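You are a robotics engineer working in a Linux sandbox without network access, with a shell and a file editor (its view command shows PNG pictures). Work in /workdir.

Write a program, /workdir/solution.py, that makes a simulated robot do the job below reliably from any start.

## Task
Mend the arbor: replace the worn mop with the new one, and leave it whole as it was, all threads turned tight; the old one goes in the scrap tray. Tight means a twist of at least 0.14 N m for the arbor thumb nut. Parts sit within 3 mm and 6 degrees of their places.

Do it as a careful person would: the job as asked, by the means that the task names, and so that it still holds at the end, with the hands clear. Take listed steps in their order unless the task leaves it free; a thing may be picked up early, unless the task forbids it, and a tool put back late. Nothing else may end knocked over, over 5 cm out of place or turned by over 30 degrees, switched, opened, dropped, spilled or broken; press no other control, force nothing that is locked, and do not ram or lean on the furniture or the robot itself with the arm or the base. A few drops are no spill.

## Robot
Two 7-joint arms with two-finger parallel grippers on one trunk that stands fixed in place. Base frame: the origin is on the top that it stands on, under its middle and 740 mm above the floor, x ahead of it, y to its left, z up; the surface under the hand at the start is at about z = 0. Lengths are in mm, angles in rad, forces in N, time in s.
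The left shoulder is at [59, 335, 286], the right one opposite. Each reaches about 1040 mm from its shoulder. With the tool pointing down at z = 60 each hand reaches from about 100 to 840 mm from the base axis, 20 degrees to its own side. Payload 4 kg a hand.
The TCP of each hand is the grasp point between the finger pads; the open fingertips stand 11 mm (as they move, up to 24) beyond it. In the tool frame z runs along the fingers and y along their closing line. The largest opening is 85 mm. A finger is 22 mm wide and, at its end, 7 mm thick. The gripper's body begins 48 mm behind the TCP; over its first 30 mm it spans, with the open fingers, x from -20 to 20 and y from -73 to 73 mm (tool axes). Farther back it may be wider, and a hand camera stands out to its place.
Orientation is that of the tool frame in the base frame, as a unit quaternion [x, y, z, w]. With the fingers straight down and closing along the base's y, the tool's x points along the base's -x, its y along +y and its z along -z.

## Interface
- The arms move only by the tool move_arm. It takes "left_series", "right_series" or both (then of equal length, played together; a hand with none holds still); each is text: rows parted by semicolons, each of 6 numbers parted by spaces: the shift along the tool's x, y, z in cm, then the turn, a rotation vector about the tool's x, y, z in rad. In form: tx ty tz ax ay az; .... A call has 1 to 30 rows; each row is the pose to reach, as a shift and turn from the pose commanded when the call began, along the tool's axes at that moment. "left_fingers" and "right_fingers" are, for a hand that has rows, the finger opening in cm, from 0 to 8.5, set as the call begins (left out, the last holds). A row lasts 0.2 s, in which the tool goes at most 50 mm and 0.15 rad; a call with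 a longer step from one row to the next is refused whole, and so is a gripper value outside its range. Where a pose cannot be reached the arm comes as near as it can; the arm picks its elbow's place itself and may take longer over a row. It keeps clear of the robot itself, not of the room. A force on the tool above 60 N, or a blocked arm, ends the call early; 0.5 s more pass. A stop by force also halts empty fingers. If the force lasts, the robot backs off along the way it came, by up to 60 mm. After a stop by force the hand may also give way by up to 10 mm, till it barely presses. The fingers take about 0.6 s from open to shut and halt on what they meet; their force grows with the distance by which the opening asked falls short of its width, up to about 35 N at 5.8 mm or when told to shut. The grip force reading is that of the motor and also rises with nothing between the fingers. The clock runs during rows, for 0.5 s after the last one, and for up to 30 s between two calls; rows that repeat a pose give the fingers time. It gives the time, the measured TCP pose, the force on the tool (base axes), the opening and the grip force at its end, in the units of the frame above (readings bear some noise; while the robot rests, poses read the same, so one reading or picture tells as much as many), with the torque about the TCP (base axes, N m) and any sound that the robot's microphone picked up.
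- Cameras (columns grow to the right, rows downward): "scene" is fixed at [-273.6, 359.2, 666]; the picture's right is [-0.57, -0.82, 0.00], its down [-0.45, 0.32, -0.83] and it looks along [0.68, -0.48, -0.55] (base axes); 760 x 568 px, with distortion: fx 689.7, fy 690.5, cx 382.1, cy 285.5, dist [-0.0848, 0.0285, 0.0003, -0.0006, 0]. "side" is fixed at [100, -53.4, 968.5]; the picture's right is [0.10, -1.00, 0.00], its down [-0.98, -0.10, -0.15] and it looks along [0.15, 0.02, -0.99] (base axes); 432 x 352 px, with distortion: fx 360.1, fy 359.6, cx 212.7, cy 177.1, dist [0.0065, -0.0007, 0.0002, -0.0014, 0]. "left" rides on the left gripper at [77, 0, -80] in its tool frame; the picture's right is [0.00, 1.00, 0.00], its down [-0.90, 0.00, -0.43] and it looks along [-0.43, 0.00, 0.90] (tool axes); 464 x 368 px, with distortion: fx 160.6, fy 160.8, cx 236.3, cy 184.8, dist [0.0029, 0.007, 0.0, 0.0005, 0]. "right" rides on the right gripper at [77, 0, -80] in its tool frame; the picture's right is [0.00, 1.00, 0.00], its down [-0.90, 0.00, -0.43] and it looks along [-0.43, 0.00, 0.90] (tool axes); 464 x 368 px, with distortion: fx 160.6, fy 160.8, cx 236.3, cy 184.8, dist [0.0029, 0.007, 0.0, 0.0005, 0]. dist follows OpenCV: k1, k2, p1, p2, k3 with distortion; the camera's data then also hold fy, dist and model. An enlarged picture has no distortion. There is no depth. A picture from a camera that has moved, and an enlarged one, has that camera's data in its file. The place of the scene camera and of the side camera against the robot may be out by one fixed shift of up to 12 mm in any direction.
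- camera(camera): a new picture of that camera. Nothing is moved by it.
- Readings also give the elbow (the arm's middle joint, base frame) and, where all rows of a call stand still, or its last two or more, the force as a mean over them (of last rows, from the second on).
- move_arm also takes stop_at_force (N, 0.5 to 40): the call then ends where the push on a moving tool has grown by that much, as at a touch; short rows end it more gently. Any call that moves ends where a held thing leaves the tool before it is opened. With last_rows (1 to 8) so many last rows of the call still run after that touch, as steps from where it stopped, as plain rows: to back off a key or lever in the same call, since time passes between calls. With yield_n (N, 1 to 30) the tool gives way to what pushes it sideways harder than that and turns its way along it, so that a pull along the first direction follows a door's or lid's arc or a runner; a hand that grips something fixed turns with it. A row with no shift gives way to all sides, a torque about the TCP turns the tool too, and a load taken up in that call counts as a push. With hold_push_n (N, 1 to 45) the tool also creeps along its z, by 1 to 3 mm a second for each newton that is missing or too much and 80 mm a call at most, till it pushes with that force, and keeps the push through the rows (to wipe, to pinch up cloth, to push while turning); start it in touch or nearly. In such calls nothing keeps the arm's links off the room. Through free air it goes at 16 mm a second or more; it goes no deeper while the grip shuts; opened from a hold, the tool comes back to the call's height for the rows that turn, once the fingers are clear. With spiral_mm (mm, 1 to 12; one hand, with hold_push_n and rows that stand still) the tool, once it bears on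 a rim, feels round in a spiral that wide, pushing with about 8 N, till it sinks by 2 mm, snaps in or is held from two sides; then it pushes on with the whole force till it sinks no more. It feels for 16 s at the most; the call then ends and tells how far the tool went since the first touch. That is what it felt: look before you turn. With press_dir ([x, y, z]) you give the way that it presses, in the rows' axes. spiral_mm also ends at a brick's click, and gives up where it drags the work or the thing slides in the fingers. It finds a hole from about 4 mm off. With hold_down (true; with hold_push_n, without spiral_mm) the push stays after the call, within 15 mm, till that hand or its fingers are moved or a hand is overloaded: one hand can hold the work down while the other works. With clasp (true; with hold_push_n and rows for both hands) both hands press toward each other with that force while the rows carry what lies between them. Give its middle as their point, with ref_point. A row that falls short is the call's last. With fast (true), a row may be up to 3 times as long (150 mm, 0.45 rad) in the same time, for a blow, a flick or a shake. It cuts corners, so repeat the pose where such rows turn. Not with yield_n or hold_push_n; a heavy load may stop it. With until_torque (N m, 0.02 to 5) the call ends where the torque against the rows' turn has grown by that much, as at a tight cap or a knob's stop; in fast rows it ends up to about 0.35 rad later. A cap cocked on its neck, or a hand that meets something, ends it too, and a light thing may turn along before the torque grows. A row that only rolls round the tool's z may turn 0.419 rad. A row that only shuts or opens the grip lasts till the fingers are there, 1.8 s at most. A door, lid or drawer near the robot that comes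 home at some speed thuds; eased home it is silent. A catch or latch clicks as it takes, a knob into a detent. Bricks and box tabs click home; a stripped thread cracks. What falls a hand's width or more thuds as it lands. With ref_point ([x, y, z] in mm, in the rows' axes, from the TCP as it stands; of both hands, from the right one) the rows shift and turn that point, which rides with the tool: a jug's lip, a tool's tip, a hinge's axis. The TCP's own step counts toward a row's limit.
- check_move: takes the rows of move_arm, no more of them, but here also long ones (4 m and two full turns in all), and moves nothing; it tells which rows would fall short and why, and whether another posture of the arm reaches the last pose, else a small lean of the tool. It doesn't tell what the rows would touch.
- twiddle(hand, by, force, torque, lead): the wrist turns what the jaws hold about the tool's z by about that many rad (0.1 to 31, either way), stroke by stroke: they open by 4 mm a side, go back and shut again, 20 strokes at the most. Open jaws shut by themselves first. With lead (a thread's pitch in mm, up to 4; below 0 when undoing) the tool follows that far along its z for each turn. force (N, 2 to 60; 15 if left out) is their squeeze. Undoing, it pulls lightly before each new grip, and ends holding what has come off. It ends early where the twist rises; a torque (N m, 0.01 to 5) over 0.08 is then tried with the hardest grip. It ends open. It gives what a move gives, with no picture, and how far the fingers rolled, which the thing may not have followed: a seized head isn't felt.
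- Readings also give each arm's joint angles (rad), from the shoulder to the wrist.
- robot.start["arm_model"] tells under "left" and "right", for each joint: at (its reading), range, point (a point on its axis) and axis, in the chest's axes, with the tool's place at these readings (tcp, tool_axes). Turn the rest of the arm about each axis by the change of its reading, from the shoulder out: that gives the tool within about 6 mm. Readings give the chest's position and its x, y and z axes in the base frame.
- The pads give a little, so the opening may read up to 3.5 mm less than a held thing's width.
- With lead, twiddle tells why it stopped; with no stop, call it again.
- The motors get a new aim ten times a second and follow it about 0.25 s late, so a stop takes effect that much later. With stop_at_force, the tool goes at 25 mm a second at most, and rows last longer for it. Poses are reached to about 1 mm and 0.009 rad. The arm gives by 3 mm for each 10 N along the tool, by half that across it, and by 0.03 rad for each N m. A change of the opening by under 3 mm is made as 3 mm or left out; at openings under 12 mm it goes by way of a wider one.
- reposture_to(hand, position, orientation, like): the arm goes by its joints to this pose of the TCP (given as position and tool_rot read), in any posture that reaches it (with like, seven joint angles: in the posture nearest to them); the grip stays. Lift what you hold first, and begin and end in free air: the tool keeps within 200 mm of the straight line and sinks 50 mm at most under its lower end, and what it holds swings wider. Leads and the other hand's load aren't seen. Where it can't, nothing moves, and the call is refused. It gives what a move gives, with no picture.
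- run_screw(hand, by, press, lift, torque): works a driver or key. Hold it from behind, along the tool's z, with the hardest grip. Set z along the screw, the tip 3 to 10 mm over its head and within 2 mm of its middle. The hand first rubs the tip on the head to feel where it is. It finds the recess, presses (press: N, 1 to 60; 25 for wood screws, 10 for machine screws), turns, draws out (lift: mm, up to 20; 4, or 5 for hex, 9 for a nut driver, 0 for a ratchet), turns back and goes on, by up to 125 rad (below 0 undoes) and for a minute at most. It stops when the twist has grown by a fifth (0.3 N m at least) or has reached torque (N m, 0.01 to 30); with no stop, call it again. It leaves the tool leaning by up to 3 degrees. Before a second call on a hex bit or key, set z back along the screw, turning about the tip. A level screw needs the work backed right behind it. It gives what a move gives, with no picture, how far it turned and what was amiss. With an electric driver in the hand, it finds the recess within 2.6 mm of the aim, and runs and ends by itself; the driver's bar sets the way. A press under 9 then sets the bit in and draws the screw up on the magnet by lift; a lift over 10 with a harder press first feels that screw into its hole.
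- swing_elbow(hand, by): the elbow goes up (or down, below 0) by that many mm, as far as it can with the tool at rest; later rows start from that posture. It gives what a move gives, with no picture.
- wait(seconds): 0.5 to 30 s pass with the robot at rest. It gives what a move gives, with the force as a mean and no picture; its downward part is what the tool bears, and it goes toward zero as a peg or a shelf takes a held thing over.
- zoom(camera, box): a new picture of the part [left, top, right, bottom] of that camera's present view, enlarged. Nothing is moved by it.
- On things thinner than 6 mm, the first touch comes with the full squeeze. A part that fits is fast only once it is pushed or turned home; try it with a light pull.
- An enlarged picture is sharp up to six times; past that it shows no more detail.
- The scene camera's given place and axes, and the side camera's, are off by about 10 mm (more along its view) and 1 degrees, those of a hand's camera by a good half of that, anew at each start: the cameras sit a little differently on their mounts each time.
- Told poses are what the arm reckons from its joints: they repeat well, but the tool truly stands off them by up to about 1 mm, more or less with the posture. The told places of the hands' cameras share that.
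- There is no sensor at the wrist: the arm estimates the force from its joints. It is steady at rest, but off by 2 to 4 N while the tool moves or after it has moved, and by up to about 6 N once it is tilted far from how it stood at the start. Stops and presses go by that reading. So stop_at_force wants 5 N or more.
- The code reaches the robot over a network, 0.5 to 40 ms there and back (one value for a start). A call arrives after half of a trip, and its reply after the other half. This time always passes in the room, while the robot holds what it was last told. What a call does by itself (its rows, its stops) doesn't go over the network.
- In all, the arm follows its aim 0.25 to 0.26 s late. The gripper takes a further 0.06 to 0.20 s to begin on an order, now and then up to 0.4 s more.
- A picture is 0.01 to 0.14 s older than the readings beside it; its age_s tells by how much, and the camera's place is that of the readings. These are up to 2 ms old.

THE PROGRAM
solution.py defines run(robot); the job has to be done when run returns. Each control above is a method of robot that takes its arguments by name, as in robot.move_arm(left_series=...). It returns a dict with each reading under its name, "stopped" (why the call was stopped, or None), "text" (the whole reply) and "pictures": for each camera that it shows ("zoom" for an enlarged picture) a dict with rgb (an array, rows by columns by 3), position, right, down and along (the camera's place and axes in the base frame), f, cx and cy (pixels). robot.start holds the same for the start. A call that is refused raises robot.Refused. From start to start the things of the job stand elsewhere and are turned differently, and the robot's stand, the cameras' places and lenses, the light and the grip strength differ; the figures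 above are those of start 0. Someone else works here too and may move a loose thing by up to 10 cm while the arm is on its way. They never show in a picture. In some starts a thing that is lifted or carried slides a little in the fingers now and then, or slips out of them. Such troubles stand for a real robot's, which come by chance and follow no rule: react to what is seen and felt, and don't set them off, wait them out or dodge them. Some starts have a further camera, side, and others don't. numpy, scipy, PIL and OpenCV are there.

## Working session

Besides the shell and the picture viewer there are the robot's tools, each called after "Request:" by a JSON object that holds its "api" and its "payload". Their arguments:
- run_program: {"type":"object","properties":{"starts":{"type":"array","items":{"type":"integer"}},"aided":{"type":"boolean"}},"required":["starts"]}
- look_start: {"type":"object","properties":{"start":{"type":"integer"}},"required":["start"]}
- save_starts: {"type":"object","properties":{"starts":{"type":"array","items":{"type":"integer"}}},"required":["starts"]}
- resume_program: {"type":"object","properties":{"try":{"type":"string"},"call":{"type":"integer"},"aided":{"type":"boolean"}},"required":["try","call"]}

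Start 0 reads:
time: 0.0
left_position: [428.0, 167.8, 293.9]
left_tool_rot: [0.0, 1.0, 0.001, 0.001]
left_wrist_force: [0.1, -0.2, 0.1]
left_moment: [0.03, 0.01, -0.01]
left_finger_gap: 85.2
left_finger_force: 0.1
left_joint angles: [-0.197, 0.353, -0.845, 1.6, 0.272, 1.311, 2.456]
left_elbow: [196.0, 365.0, 682.1]
right_position: [417.9, -190.5, 364.9]
right_tool_rot: [0.0, 1.0, 0.0, -0.001]
right_wrist_force: [0.2, 0.1, -0.1]
right_moment: [-0.01, 0.04, 0.0]
right_finger_gap: 85.2
right_finger_force: 0.0
right_joint angles: [-0.316, 0.276, -0.916, 1.461, 0.218, 1.513, 2.548]
right_elbow: [162.0, -371.8, 691.9]
chest position: [0.0, 0.1, 285.9]
chest axes: [[1.0, 0.0004, 0.0], [-0.0004, 1.0, 0.0], [0.0, 0.0, 1.0]]
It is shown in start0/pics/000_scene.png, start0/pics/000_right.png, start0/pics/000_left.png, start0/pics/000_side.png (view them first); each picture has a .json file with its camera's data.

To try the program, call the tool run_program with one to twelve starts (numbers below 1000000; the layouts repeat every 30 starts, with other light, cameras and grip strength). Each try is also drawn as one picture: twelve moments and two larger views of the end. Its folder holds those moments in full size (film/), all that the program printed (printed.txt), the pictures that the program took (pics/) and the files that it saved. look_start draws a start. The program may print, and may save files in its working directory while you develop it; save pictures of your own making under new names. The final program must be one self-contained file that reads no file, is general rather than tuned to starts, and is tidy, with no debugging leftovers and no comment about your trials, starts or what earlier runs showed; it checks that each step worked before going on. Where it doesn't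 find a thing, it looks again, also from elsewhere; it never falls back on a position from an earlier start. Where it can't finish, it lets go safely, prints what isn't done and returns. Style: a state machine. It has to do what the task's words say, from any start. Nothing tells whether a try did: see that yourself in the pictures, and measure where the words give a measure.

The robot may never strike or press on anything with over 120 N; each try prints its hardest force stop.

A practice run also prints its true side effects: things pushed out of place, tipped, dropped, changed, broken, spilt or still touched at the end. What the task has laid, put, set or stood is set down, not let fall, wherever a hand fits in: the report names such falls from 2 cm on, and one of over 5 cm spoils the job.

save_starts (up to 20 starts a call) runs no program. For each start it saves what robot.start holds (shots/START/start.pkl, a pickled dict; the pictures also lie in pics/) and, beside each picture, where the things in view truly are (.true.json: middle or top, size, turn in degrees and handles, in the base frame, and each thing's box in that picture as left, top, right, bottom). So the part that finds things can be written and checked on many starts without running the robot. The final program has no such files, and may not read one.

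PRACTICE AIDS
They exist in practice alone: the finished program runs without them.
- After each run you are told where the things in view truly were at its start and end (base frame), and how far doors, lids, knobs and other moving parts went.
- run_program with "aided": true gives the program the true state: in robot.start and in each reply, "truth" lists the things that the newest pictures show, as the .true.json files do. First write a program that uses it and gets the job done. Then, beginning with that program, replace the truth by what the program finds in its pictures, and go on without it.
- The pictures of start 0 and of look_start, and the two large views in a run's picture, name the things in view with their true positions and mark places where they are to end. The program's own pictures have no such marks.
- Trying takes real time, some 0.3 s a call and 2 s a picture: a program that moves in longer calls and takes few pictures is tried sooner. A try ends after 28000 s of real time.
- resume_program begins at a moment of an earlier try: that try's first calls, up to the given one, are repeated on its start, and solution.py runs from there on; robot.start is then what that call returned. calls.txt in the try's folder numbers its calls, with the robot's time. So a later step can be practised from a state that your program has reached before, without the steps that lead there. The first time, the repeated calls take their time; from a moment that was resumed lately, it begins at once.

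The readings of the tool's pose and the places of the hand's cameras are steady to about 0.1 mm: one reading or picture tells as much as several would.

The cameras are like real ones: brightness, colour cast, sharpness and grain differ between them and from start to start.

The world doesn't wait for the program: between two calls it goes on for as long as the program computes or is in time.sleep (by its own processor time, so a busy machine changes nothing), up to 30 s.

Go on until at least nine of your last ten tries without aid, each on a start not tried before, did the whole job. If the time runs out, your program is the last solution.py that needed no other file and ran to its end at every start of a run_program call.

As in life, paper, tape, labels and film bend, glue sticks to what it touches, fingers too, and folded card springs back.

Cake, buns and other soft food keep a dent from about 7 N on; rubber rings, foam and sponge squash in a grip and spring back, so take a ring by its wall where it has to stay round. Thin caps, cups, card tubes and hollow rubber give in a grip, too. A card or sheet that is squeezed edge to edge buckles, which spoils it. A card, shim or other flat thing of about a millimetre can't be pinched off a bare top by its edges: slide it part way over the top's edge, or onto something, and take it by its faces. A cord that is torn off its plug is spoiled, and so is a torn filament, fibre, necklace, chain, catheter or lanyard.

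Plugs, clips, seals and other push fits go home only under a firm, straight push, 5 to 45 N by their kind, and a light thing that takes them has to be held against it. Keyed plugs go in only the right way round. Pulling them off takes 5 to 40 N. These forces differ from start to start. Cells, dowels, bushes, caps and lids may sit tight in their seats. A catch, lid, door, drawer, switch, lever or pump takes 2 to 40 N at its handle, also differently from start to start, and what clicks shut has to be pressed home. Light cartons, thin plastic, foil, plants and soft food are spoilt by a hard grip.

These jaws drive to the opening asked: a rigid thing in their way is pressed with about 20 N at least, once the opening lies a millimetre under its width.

```bash
cd /workdir; ls -laR . | head -50; cat start0/pics/*.json; nproc; python3 -c "import cv2, scipy, numpy; print(cv2.__version__, scipy.__version__, numpy.__version__)"
```

```text
.:
total 16
drwxr-xr-x  4 agent agent 4096 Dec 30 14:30 .
drwxr-xr-x 22 root  root  4096 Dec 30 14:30 ..
drwxr-xr-x  2 agent agent 4096 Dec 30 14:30 pics
drwxr-xr-x  3 agent agent 4096 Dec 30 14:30 start0

./pics:
total 8
drwxr-xr-x 2 agent agent 4096 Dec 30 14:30 .
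drwxr-xr-x 4 agent agent 4096 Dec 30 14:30 ..

./start0:
total 12
drwxr-xr-x 3 agent agent 4096 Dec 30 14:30 .
drwxr-xr-x 4 agent agent 4096 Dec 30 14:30 ..
drwxr-xr-x 2 agent agent 4096 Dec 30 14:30 pics

./start0/pics:
total 1164
drwxr-xr-x 2 agent agent   4096 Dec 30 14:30 .
drwxr-xr-x 3 agent agent   4096 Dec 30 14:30 ..
-rw-r--r-- 1 agent agent    265 Jan  1  1970 000_left.json
-rw-r--r-- 1 agent agent 204211 Jan  1  1970 000_left.png
-rw-r--r-- 1 agent agent    265 Jan  1  1970 000_right.json
-rw-r--r-- 1 agent agent 244940 Jan  1  1970 000_right.png
-rw-r--r-- 1 agent agent    276 Jan  1  1970 000_scene.json
-rw-r--r-- 1 agent agent 514205 Jan  1  1970 000_scene.png
-rw-r--r-- 1 agent agent    273 Jan  1  1970 000_side.json
-rw-r--r-- 1 agent agent 199691 Jan  1  1970 000_side.png
{"position": [351.1, 166.6, 374.6], "right": [-0.0008, 1.0, 0.0006], "down": [0.9026, 0.0004, 0.4305], "along": [0.4305, 0.0009, -0.9026], "f": 160.6, "cx": 236.3, "cy": 184.8, "fy": 160.8, "dist": [0.0029, 0.007, 0.0, 0.0005, 0], "model": "radial", "age_s": 0.047}{"position": [341.4, -189.8, 444.0], "right": [-0.0011, 1.0, -0.001], "down": [0.904, 0.0014, 0.4276], "along": [0.4276, -0.0004, -0.904], "f": 160.6, "cx": 236.3, "cy": 184.8, "fy": 160.8, "dist": [0.0029, 0.007, 0.0, 0.0005, 0], "model": "radial", "age_s": 0.037}{"position": [-273.6, 359.2, 666.0], "right": [-0.5732, -0.8194, 0.0], "down": [-0.4536, 0.3173, -0.8328], "along": [0.6824, -0.4773, -0.5536], "f": 689.7, "cx": 382.1, "cy": 285.5, "fy": 690.5, "dist": [-0.0848, 0.0285, 0.0003, -0.0006, 0], "model": "radial", "age_s": 0.092}{"position": [100.0, -53.4, 968.5], "right": [0.0978, -0.9952, 0.0], "down": [-0.9832, -0.0966, -0.1546], "along": [0.1539, 0.0151, -0.988], "f": 360.1, "cx": 212.7, "cy": 177.1, "fy": 359.6, "dist":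 [0.0065, -0.0007, 0.0002, -0.0014, 0], "model": "radial", "age_s": 0.107}2
4.12.0 1.16.1 2.3.5
```

View /workdir/start0/pics/000_scene.png

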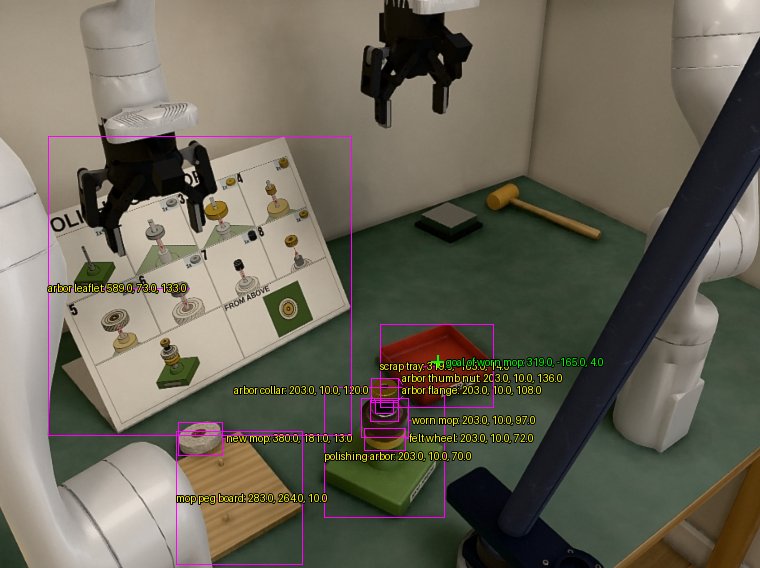

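View /workdir/start0/pics/000_right.png

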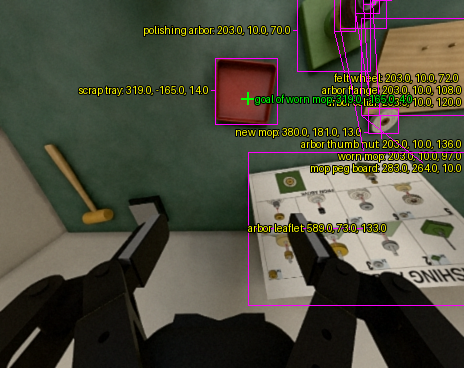

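View /workdir/start0/pics/000_left.png

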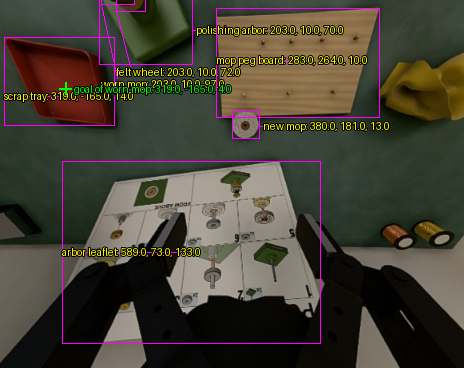

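View /workdir/start0/pics/000_side.png

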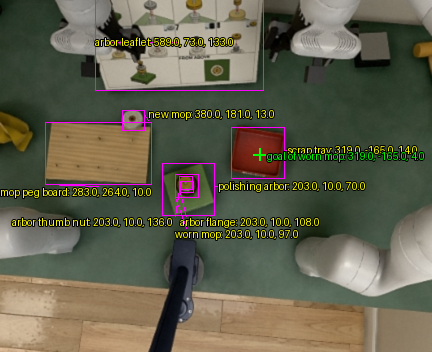

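Request:
{"api": "save_starts", "payload": {"starts": [0,1,2,3,4,5,6,7,8,9,10,11,12,13,14,15,16,17,18,19]}}

```text
shots/0: start.pkl, pics/000_scene.true.json, pics/000_right.true.json, pics/000_left.true.json, pics/000_side.true.json
shots/1: start.pkl, pics/000_scene.true.json, pics/000_right.true.json, pics/000_left.true.json, pics/000_side.true.json
shots/2: start.pkl, pics/000_scene.true.json, pics/000_right.true.json, pics/000_left.true.json, pics/000_side.true.json
shots/3: start.pkl, pics/000_scene.true.json, pics/000_right.true.json, pics/000_left.true.json, pics/000_side.true.json
shots/4: start.pkl, pics/000_scene.true.json, pics/000_right.true.json, pics/000_left.true.json, pics/000_side.true.json
shots/5: start.pkl, pics/000_scene.true.json, pics/000_right.true.json, pics/000_left.true.json, pics/000_side.true.json
shots/6: start.pkl, pics/000_scene.true.json, pics/000_right.true.json, pics/000_left.true.json, pics/000_side.true.json
shots/7: start.pkl, pics/000_scene.true.json, pics/000_right.true.json, pics/000_left.true.json, pics/000_side.true.json
shots/8: start.pkl, pics/000_scene.true.json, pics/000_right.true.json, pics/000_left.true.json, pics/000_side.true.json
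shots/9: start.pkl, pics/000_scene.true.json, pics/000_right.true.json, pics/000_left.true.json, pics/000_side.true.json
shots/10: start.pkl, pics/000_scene.true.json, pics/000_right.true.json, pics/000_left.true.json, pics/000_side.true.json
shots/11: start.pkl, pics/000_scene.true.json, pics/000_right.true.json, pics/000_left.true.json, pics/000_side.true.json
shots/12: start.pkl, pics/000_scene.true.json, pics/000_right.true.json, pics/000_left.true.json, pics/000_side.true.json
shots/13: start.pkl, pics/000_scene.true.json, pics/000_right.true.json, pics/000_left.true.json, pics/000_side.true.json
shots/14: start.pkl, pics/000_scene.true.json, pics/000_right.true.json, pics/000_left.true.json, pics/000_side.true.json
shots/15: start.pkl, pics/000_scene.true.json, pics/000_right.true.json, pics/000_left.true.json, pics/000_side.true.json
shots/16: start.pkl, pics/000_scene.true.json, pics/000_right.true.json, pics/000_left.true.json, pics/000_side.true.json
shots/17: start.pkl, pics/000_scene.true.json, pics/000_right.true.json, pics/000_left.true.json, pics/000_side.true.json
shots/18: start.pkl, pics/000_scene.true.json, pics/000_right.true.json, pics/000_left.true.json, pics/000_side.true.json
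shots/19: start.pkl, pics/000_scene.true.json, pics/000_right.true.json, pics/000_left.true.json, pics/000_side.true.json
```

Request:
{"api": "save_starts", "payload": {"starts": [20,21,22,23,24,25,26,27,28,29]}}

```text
shots/20: start.pkl, pics/000_scene.true.json, pics/000_right.true.json, pics/000_left.true.json, pics/000_side.true.json
shots/21: start.pkl, pics/000_scene.true.json, pics/000_right.true.json, pics/000_left.true.json, pics/000_side.true.json
shots/22: start.pkl, pics/000_scene.true.json, pics/000_right.true.json, pics/000_left.true.json, pics/000_side.true.json
shots/23: start.pkl, pics/000_scene.true.json, pics/000_right.true.json, pics/000_left.true.json, pics/000_side.true.json
shots/24: start.pkl, pics/000_scene.true.json, pics/000_right.true.json, pics/000_left.true.json, pics/000_side.true.json
shots/25: start.pkl, pics/000_scene.true.json, pics/000_right.true.json, pics/000_left.true.json, pics/000_side.true.json
shots/26: start.pkl, pics/000_scene.true.json, pics/000_right.true.json, pics/000_left.true.json, pics/000_side.true.json
shots/27: start.pkl, pics/000_scene.true.json, pics/000_right.true.json, pics/000_left.true.json, pics/000_side.true.json
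shots/28: start.pkl, pics/000_scene.true.json, pics/000_right.true.json, pics/000_left.true.json, pics/000_side.true.json
shots/29: start.pkl, pics/000_scene.true.json, pics/000_right.true.json, pics/000_left.true.json, pics/000_side.true.json
```

```bash
cd /workdir; ls shots/0 shots/0/pics; python3 -m json.tool shots/0/pics/000_scene.true.json | tr -d '\n ' ; echo; python3 -c "
import pickle
d=pickle.load(open('shots/0/start.pkl','rb'))
for k,v in d.items():
    if k=='pictures':
        for c,p in v.items(): print(c,{a:(b if a!='rgb' else b.shape) for a,b in p.items()})
    else: print(k,repr(v))
"
```

```text
shots/0:
pics
start.pkl

shots/0/pics:
000_left.json
000_left.png
000_left.true.json
000_right.json
000_right.png
000_right.true.json
000_scene.json
000_scene.png
000_scene.true.json
000_side.json
000_side.png
000_side.true.json
{"time_s":0.0,"things":[{"name":"polishingarbor","centre":[203.0,10.0,70.0],"size":[110.0,110.0,140.0],"yaw":-67.0,"tilt":0,"foot_top_z":[0.0,140.0],"box":[324,387,444,517]},{"name":"feltwheel","centre":[203.0,10.0,72.0],"size":[50.0,50.0,12.0],"yaw":-67.0,"tilt":0,"foot_top_z":[66.0,78.0],"box":[364,428,405,450]},{"name":"newmop","centre":[380.0,181.0,13.0],"size":[56.0,56.0,14.0],"yaw":161.0,"tilt":14,"foot_top_z":[-2.0,28.0],"box":[178,422,222,455]},{"name":"arborflange","centre":[203.0,10.0,108.0],"size":[32.0,32.0,8.0],"yaw":-67.0,"tilt":0,"foot_top_z":[104.0,112.0],"box":[370,400,398,421]},{"name":"arborcollar","centre":[203.0,10.0,120.0],"size":[20.0,20.0,16.0],"yaw":-67.0,"tilt":0,"foot_top_z":[112.0,128.0],"box":[375,400,393,413]},{"name":"arborthumbnut","centre":[203.0,10.0,136.0],"size":[30.0,30.0,14.0],"yaw":-67.0,"tilt":0,"foot_top_z":[129.0,143.0],"box":[371,378,398,402]},{"name":"wornmop","centre":[203.0,10.0,97.0],"size":[56.0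,56.0,14.0],"yaw":-67.0,"tilt":0,"foot_top_z":[90.0,104.0],"box":[361,398,408,437]},{"name":"scrap","top":[319.0,-165.0,4.0],"size":[124.0,114.0],"yaw":-95.0},{"name":"arborleaflet","centre":[589.0,73.0,133.0],"size":[420.0,193.0,265.0],"yaw":-82.0,"tilt":0,"foot_top_z":[0.0,265.0],"box":[48,136,351,435]},{"name":"moppegboard","centre":[283.0,264.0,10.0],"size":[270.0,156.0,19.0],"yaw":-88.0,"tilt":0,"foot_top_z":[0.0,19.0],"box":[176,431,302,564]},{"name":"scraptray","centre":[319.0,-165.0,14.0],"size":[130.0,120.0,28.0],"yaw":-95.0,"tilt":0,"foot_top_z":[0.0,28.0],"box":[380,324,493,407]}]}
stopped None
text 'time: 0.0\nleft_position: [428.0, 167.8, 293.9]\nleft_tool_rot: [0.0, 1.0, 0.001, 0.001]\nleft_wrist_force: [0.1, -0.2, 0.1]\nleft_moment: [0.03, 0.01, -0.01]\nleft_finger_gap: 85.2\nleft_finger_force: 0.1\nleft_joint angles: [-0.197, 0.353, -0.845, 1.6, 0.272, 1.311, 2.456]\nleft_elbow: [196.0, 365.0, 682.1]\nright_position: [417.9, -190.5, 364.9]\nright_tool_rot: [0.0, 1.0, 0.0, -0.001]\nright_wrist_force: [0.2, 0.1, -0.1]\nright_moment: [-0.01, 0.04, 0.0]\nright_finger_gap: 85.2\nright_finger_force: 0.0\nright_joint angles: [-0.316, 0.276, -0.916, 1.461, 0.218, 1.513, 2.548]\nright_elbow: [162.0, -371.8, 691.9]\nchest position: [0.0, 0.1, 285.9]\nchest axes: [[1.0, 0.0004, 0.0], [-0.0004, 1.0, 0.0], [0.0, 0.0, 1.0]]'
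time 0.0
left_position [428.0, 167.8, 293.9]
left_tool_rot [0.0, 1.0, 0.001, 0.001]
left_wrist_force [0.1, -0.2, 0.1]
left_moment [0.03, 0.01, -0.01]
left_finger_gap 85.2
left_finger_force 0.1
left_joint angles [-0.197, 0.353, -0.845, 1.6, 0.272, 1.311, 2.456]
left_elbow [196.0, 365.0, 682.1]
right_position [417.9, -190.5, 364.9]
right_tool_rot [0.0, 1.0, 0.0, -0.001]
right_wrist_force [0.2, 0.1, -0.1]
right_moment [-0.01, 0.04, 0.0]
right_finger_gap 85.2
right_finger_force 0.0
right_joint angles [-0.316, 0.276, -0.916, 1.461, 0.218, 1.513, 2.548]
right_elbow [162.0, -371.8, 691.9]
chest position [0.0, 0.1, 285.9]
chest axes [[1.0, 0.0004, 0.0], [-0.0004, 1.0, 0.0], [0.0, 0.0, 1.0]]
scene {'position': array([-273.6,  359.2,  666. ]), 'right': array([-0.5732, -0.8194,  0.    ]), 'down': array([-0.4536,  0.3173, -0.8328]), 'along': array([ 0.6824, -0.4773, -0.5536]), 'f': 689.7, 'cx': 382.1, 'cy': 285.5, 'fy': 690.5, 'dist': array([-0.0848,  0.0285,  0.0003, -0.0006,  0.    ]), 'model': 'radial', 'age_s': 0.092, 'rgb': (568, 760, 3)}
right {'position': array([ 341.4, -189.8,  444. ]), 'right': array([-0.0011,  1.    , -0.001 ]), 'down': array([0.904 , 0.0014, 0.4276]), 'along': array([ 4.276e-01, -4.000e-04, -9.040e-01]), 'f': 160.6, 'cx': 236.3, 'cy': 184.8, 'fy': 160.8, 'dist': array([0.0029, 0.007 , 0.    , 0.0005, 0.    ]), 'model': 'radial', 'age_s': 0.037, 'rgb': (368, 464, 3)}
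left {'position': array([351.1, 166.6, 374.6]), 'right': array([-8.e-04,  1.e+00,  6.e-04]), 'down': array([9.026e-01, 4.000e-04, 4.305e-01]), 'along': array([ 4.305e-01,  9.000e-04, -9.026e-01]), 'f': 160.6, 'cx': 236.3, 'cy': 184.8, 'fy': 160.8, 'dist': array([0.0029, 0.007 , 0.    , 0.0005, 0.    ]), 'model': 'radial', 'age_s': 0.047, 'rgb': (368, 464, 3)}
side {'position': array([100. , -53.4, 968.5]), 'right': array([ 0.0978, -0.9952,  0.    ]), 'down': array([-0.9832, -0.0966, -0.1546]), 'along': array([ 0.1539,  0.0151, -0.988 ]), 'f': 360.1, 'cx': 212.7, 'cy': 177.1, 'fy': 359.6, 'dist': array([ 0.0065, -0.0007,  0.0002, -0.0014,  0.    ]), 'model': 'radial', 'age_s': 0.107, 'rgb': (352, 432, 3)}
arm_model {'left': {'at': [-0.19775, 0.35186, -0.84422, 1.60082, 0.27175, 1.31039, 2.45533], 'range': [[-3.05433, 3.05433], [-2.19911, 2.19911], [-3.05433, 3.05433], [0.03491, 2.53073], [-3.05433, 3.05433], [-2.04204, 2.04204], [-3.05433, 3.05433]], 'point': [[60.0, 330.0, -128.3], [58.9, 335.3, 0.0], [128.8, 355.8, 197.5], [196.4, 365.0, 396.6], [348.7, 232.4, 344.7], [427.8, 167.4, 317.5], [427.9, 167.5, 150.0]], 'axis': [[0.0, 0.0, -1.0], [-0.1965, 0.9805, 0.0], [0.338, 0.0677, 0.9387], [0.5574, 0.7893, -0.2577], [0.7479, -0.6121, -0.2571], [0.6337, 0.7736, 0.0018], [0.0015, 0.0011, -1.0]], 'slides': [False, False, False, False, False, False, False], 'tcp': [428.1, 167.6, 8.0], 'tool_axes': [[-1.0, 0.0001, -0.0015], [0.0001, 1.0, 0.0011], [0.0015, 0.0011, -1.0]]}, 'right': {'at': [-0.31678, 0.27629, -0.91647, 1.46171, 0.21799, 1.51233, 2.54748], 'range': [[-3.05433, 3.05433], [-2.19911, 2.19911], [-3.05433, 3.05433], [0.03491, 2.53073], [-3.05433, 3.05433], [-2.04204, 2.04204], [-3.05433, 3.05433]], 'point': [[60.0, -330.0, -128.3], [58.3, -335.1, 0.0], [110.9, -359.0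, 202.4], [162.0, -371.7, 406.2], [330.9, -250.0, 395.1], [418.4, -190.6, 388.7], [418.0, -190.6, 221.2]], 'axis': [[0.0, 0.0, 1.0], [0.3115, 0.9502, 0.0], [-0.2592, 0.085, -0.9621], [-0.5359, 0.8161, 0.2164], [-0.827, -0.559, 0.0602], [-0.56, 0.8285, 0.0005], [0.0018, 0.0007, 1.0]], 'slides': [False, False, False, False, False, False, False], 'tcp': [417.8, -190.7, 79.2], 'tool_axes': [[-1.0, -0.0003, 0.0018], [-0.0003, 1.0, -0.0007], [-0.0018, -0.0007, -1.0]]}}
```

```bash
cd /workdir; cat > summ.py <<'E'
import json,pickle,glob,numpy as np
for s in range(30):
    th={}
    for f in glob.glob(f'shots/{s}/pics/*.true.json'):
        for t in json.load(open(f))['things']: th[t['name']]=t
    d=pickle.load(open(f'shots/{s}/start.pkl','rb'))
    print('==',s,d['left_position'],d['right_position'],d['chest position'],list(d['pictures']), d['pictures']['scene']['position'], d['pictures']['side']['position'] if 'side' in d['pictures'] else None)
    for n,t in th.items():
        print('   ',n,t.get('centre',t.get('top')),t['size'],t['yaw'],t.get('tilt'),t.get('foot_top_z'))
E
python3 summ.py | head -400
```

```text
== 0 [428.0, 167.8, 293.9] [417.9, -190.5, 364.9] [0.0, 0.1, 285.9] ['scene', 'right', 'left', 'side'] [-273.6  359.2  666. ] [100.  -53.4 968.5]
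    polishing arbor [203.0, 10.0, 70.0] [110.0, 110.0, 140.0] -67.0 0 [0.0, 140.0]
    felt wheel [203.0, 10.0, 72.0] [50.0, 50.0, 12.0] -67.0 0 [66.0, 78.0]
    new mop [380.0, 181.0, 13.0] [56.0, 56.0, 14.0] 161.0 14 [-2.0, 28.0]
    arbor flange [203.0, 10.0, 108.0] [32.0, 32.0, 8.0] -67.0 0 [104.0, 112.0]
    arbor collar [203.0, 10.0, 120.0] [20.0, 20.0, 16.0] -67.0 0 [112.0, 128.0]
    arbor thumb nut [203.0, 10.0, 136.0] [30.0, 30.0, 14.0] -67.0 0 [129.0, 143.0]
    worn mop [203.0, 10.0, 97.0] [56.0, 56.0, 14.0] -67.0 0 [90.0, 104.0]
    scrap [319.0, -165.0, 4.0] [124.0, 114.0] -95.0 None None
    arbor leaflet [589.0, 73.0, 133.0] [420.0, 193.0, 265.0] -82.0 0 [0.0, 265.0]
    mop peg board [283.0, 264.0, 10.0] [270.0, 156.0, 19.0] -88.0 0 [0.0, 19.0]
    scrap tray [319.0, -165.0, 14.0] [130.0, 120.0, 28.0] -95.0 0 [0.0, 28.0]
== 1 [423.1, 180.4, 351.2] [363.1, -100.9, 389.0] [-0.0, 0.0, 285.7] ['scene', 'right', 'left', 'side'] [144.5 608.1 607.3] [ -5.3  89.2 887.6]
    polishing arbor [329.0, 33.0, 70.0] [110.0, 110.0, 140.0] -110.0 0 [0.0, 140.0]
    felt wheel [329.0, 33.0, 72.0] [50.0, 50.0, 12.0] -110.0 0 [66.0, 78.0]
    new mop [348.0, 184.0, 7.0] [56.0, 56.0, 14.0] 29.0 0 [0.0, 14.0]
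    arbor flange [329.0, 33.0, 108.0] [32.0, 32.0, 8.0] -110.0 0 [104.0, 112.0]
    arbor collar [329.0, 33.0, 120.0] [20.0, 20.0, 16.0] -110.0 0 [112.0, 128.0]
    arbor thumb nut [329.0, 33.0, 136.0] [30.0, 30.0, 14.0] -110.0 0 [129.0, 143.0]
    worn mop [329.0, 33.0, 97.0] [56.0, 56.0, 14.0] -110.0 0 [90.0, 104.0]
    scrap [264.0, -138.0, 4.0] [124.0, 114.0] -103.0 None None
    arbor leaflet [546.0, -17.0, 133.0] [420.0, 193.0, 265.0] -96.0 0 [0.0, 265.0]
    scrap tray [264.0, -138.0, 14.0] [130.0, 120.0, 28.0] -103.0 0 [0.0, 28.0]
    mop peg board [235.0, 274.0, 10.0] [270.0, 156.0, 19.0] -86.0 0 [0.0, 19.0]
== 2 [456.4, 56.3, 373.2] [430.6, -331.5, 297.2] [0.1, -0.2, 285.8] ['scene', 'right', 'left', 'side'] [-105.2  356.9  755.4] [ 337.7   -1.6 1320.3]
    polishing arbor [199.0, -67.0, 70.0] [110.0, 110.0, 140.0] -73.0 0 [0.0, 140.0]
    felt wheel [199.0, -67.0, 72.0] [50.0, 50.0, 12.0] -73.0 0 [66.0, 78.0]
    new mop [349.0, 147.0, 16.0] [56.0, 56.0, 14.0] 134.0 20 [-4.0, 36.0]
    arbor flange [199.0, -67.0, 108.0] [32.0, 32.0, 8.0] -73.0 0 [104.0, 112.0]
    arbor collar [199.0, -67.0, 120.0] [20.0, 20.0, 16.0] -73.0 0 [112.0, 128.0]
    arbor thumb nut [199.0, -67.0, 136.0] [30.0, 30.0, 14.0] -73.0 0 [129.0, 143.0]
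    worn mop [199.0, -67.0, 97.0] [56.0, 56.0, 14.0] -73.0 0 [90.0, 104.0]
    scrap [316.0, -221.0, 4.0] [124.0, 114.0] -89.0 None None
    scrap tray [316.0, -221.0, 14.0] [130.0, 120.0, 28.0] -89.0 0 [0.0, 28.0]
    arbor leaflet [598.0, -41.0, 133.0] [420.0, 193.0, 265.0] -86.0 0 [0.0, 265.0]
    mop peg board [266.0, 163.0, 10.0] [270.0, 156.0, 19.0] -89.0 0 [0.0, 19.0]
    stamping block [650.0, -570.0, 15.0] [100.0, 100.0, 29.0] -82.0 0 [0.0, 29.0]
== 3 [349.5, 299.7, 380.2] [375.2, -28.2, 326.0] [-0.1, -0.0, 286.0] ['scene', 'right', 'left', 'side'] [-423.4  757.5  844.1] [-28.  211.3 929.4]
    polishing arbor [178.0, 76.0, 70.0] [110.0, 110.0, 140.0] -104.0 0 [0.0, 140.0]
    felt wheel [178.0, 76.0, 72.0] [50.0, 50.0, 12.0] -104.0 0 [66.0, 78.0]
    new mop [248.0, 250.0, 17.0] [56.0, 56.0, 14.0] 50.0 0 [10.0, 24.0]
    arbor flange [178.0, 76.0, 108.0] [32.0, 32.0, 8.0] -104.0 0 [104.0, 112.0]
    arbor collar [178.0, 76.0, 120.0] [20.0, 20.0, 16.0] -104.0 0 [112.0, 128.0]
    arbor thumb nut [178.0, 76.0, 136.0] [30.0, 30.0, 14.0] -104.0 0 [129.0, 143.0]
    worn mop [178.0, 76.0, 97.0] [56.0, 56.0, 14.0] -104.0 0 [90.0, 104.0]
    scrap [261.0, -92.0, 4.0] [124.0, 114.0] -82.0 None None
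    arbor leaflet [533.0, 51.0, 133.0] [420.0, 193.0, 265.0] -88.0 0 [0.0, 265.0]
    scrap tray [261.0, -92.0, 14.0] [130.0, 120.0, 28.0] -82.0 0 [0.0, 28.0]
    mop peg board [240.0, 310.0, 10.0] [270.0, 156.0, 19.0] -90.0 0 [0.0, 19.0]
== 4 [516.4, 434.9, 303.7] [374.7, -30.9, 323.0] [0.1, -0.1, 286.1] ['scene', 'right', 'left', 'side'] [-205.3 -320.2  792. ] [-214.6  107.1 1319.7]
    polishing arbor [220.0, 61.0, 70.0] [110.0, 110.0, 140.0] -91.0 0 [0.0, 140.0]
    felt wheel [220.0, 61.0, 72.0] [50.0, 50.0, 12.0] -91.0 0 [66.0, 78.0]
    new mop [298.0, 247.0, 17.0] [56.0, 56.0, 14.0] 78.0 0 [10.0, 24.0]
    arbor flange [220.0, 61.0, 108.0] [32.0, 32.0, 8.0] -91.0 0 [104.0, 112.0]
    arbor collar [220.0, 61.0, 120.0] [20.0, 20.0, 16.0] -91.0 0 [112.0, 128.0]
    arbor thumb nut [220.0, 61.0, 136.0] [30.0, 30.0, 14.0] -91.0 0 [129.0, 143.0]
    worn mop [220.0, 61.0, 97.0] [56.0, 56.0, 14.0] -91.0 0 [90.0, 104.0]
    scrap [267.0, -143.0, 4.0] [124.0, 114.0] -99.0 None None
    arbor leaflet [533.0, 63.0, 133.0] [420.0, 193.0, 265.0] -101.0 0 [0.0, 265.0]
    scrap tray [267.0, -143.0, 14.0] [130.0, 120.0, 28.0] -99.0 0 [0.0, 28.0]
    copper wire spool [625.0, 675.0, 24.0] [54.0, 54.0, 48.0] 90.0 0 [0.0, 48.0]Traceback (most recent call last):
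  File "/workdir/summ.py", line 9, in <module>
    print('   ',n,t.get('centre',t.get('top')),t['size'],t['yaw'],t.get('tilt'),t.get('foot_top_z'))
                                               ~^^^^^^^^
KeyError: 'size'
```

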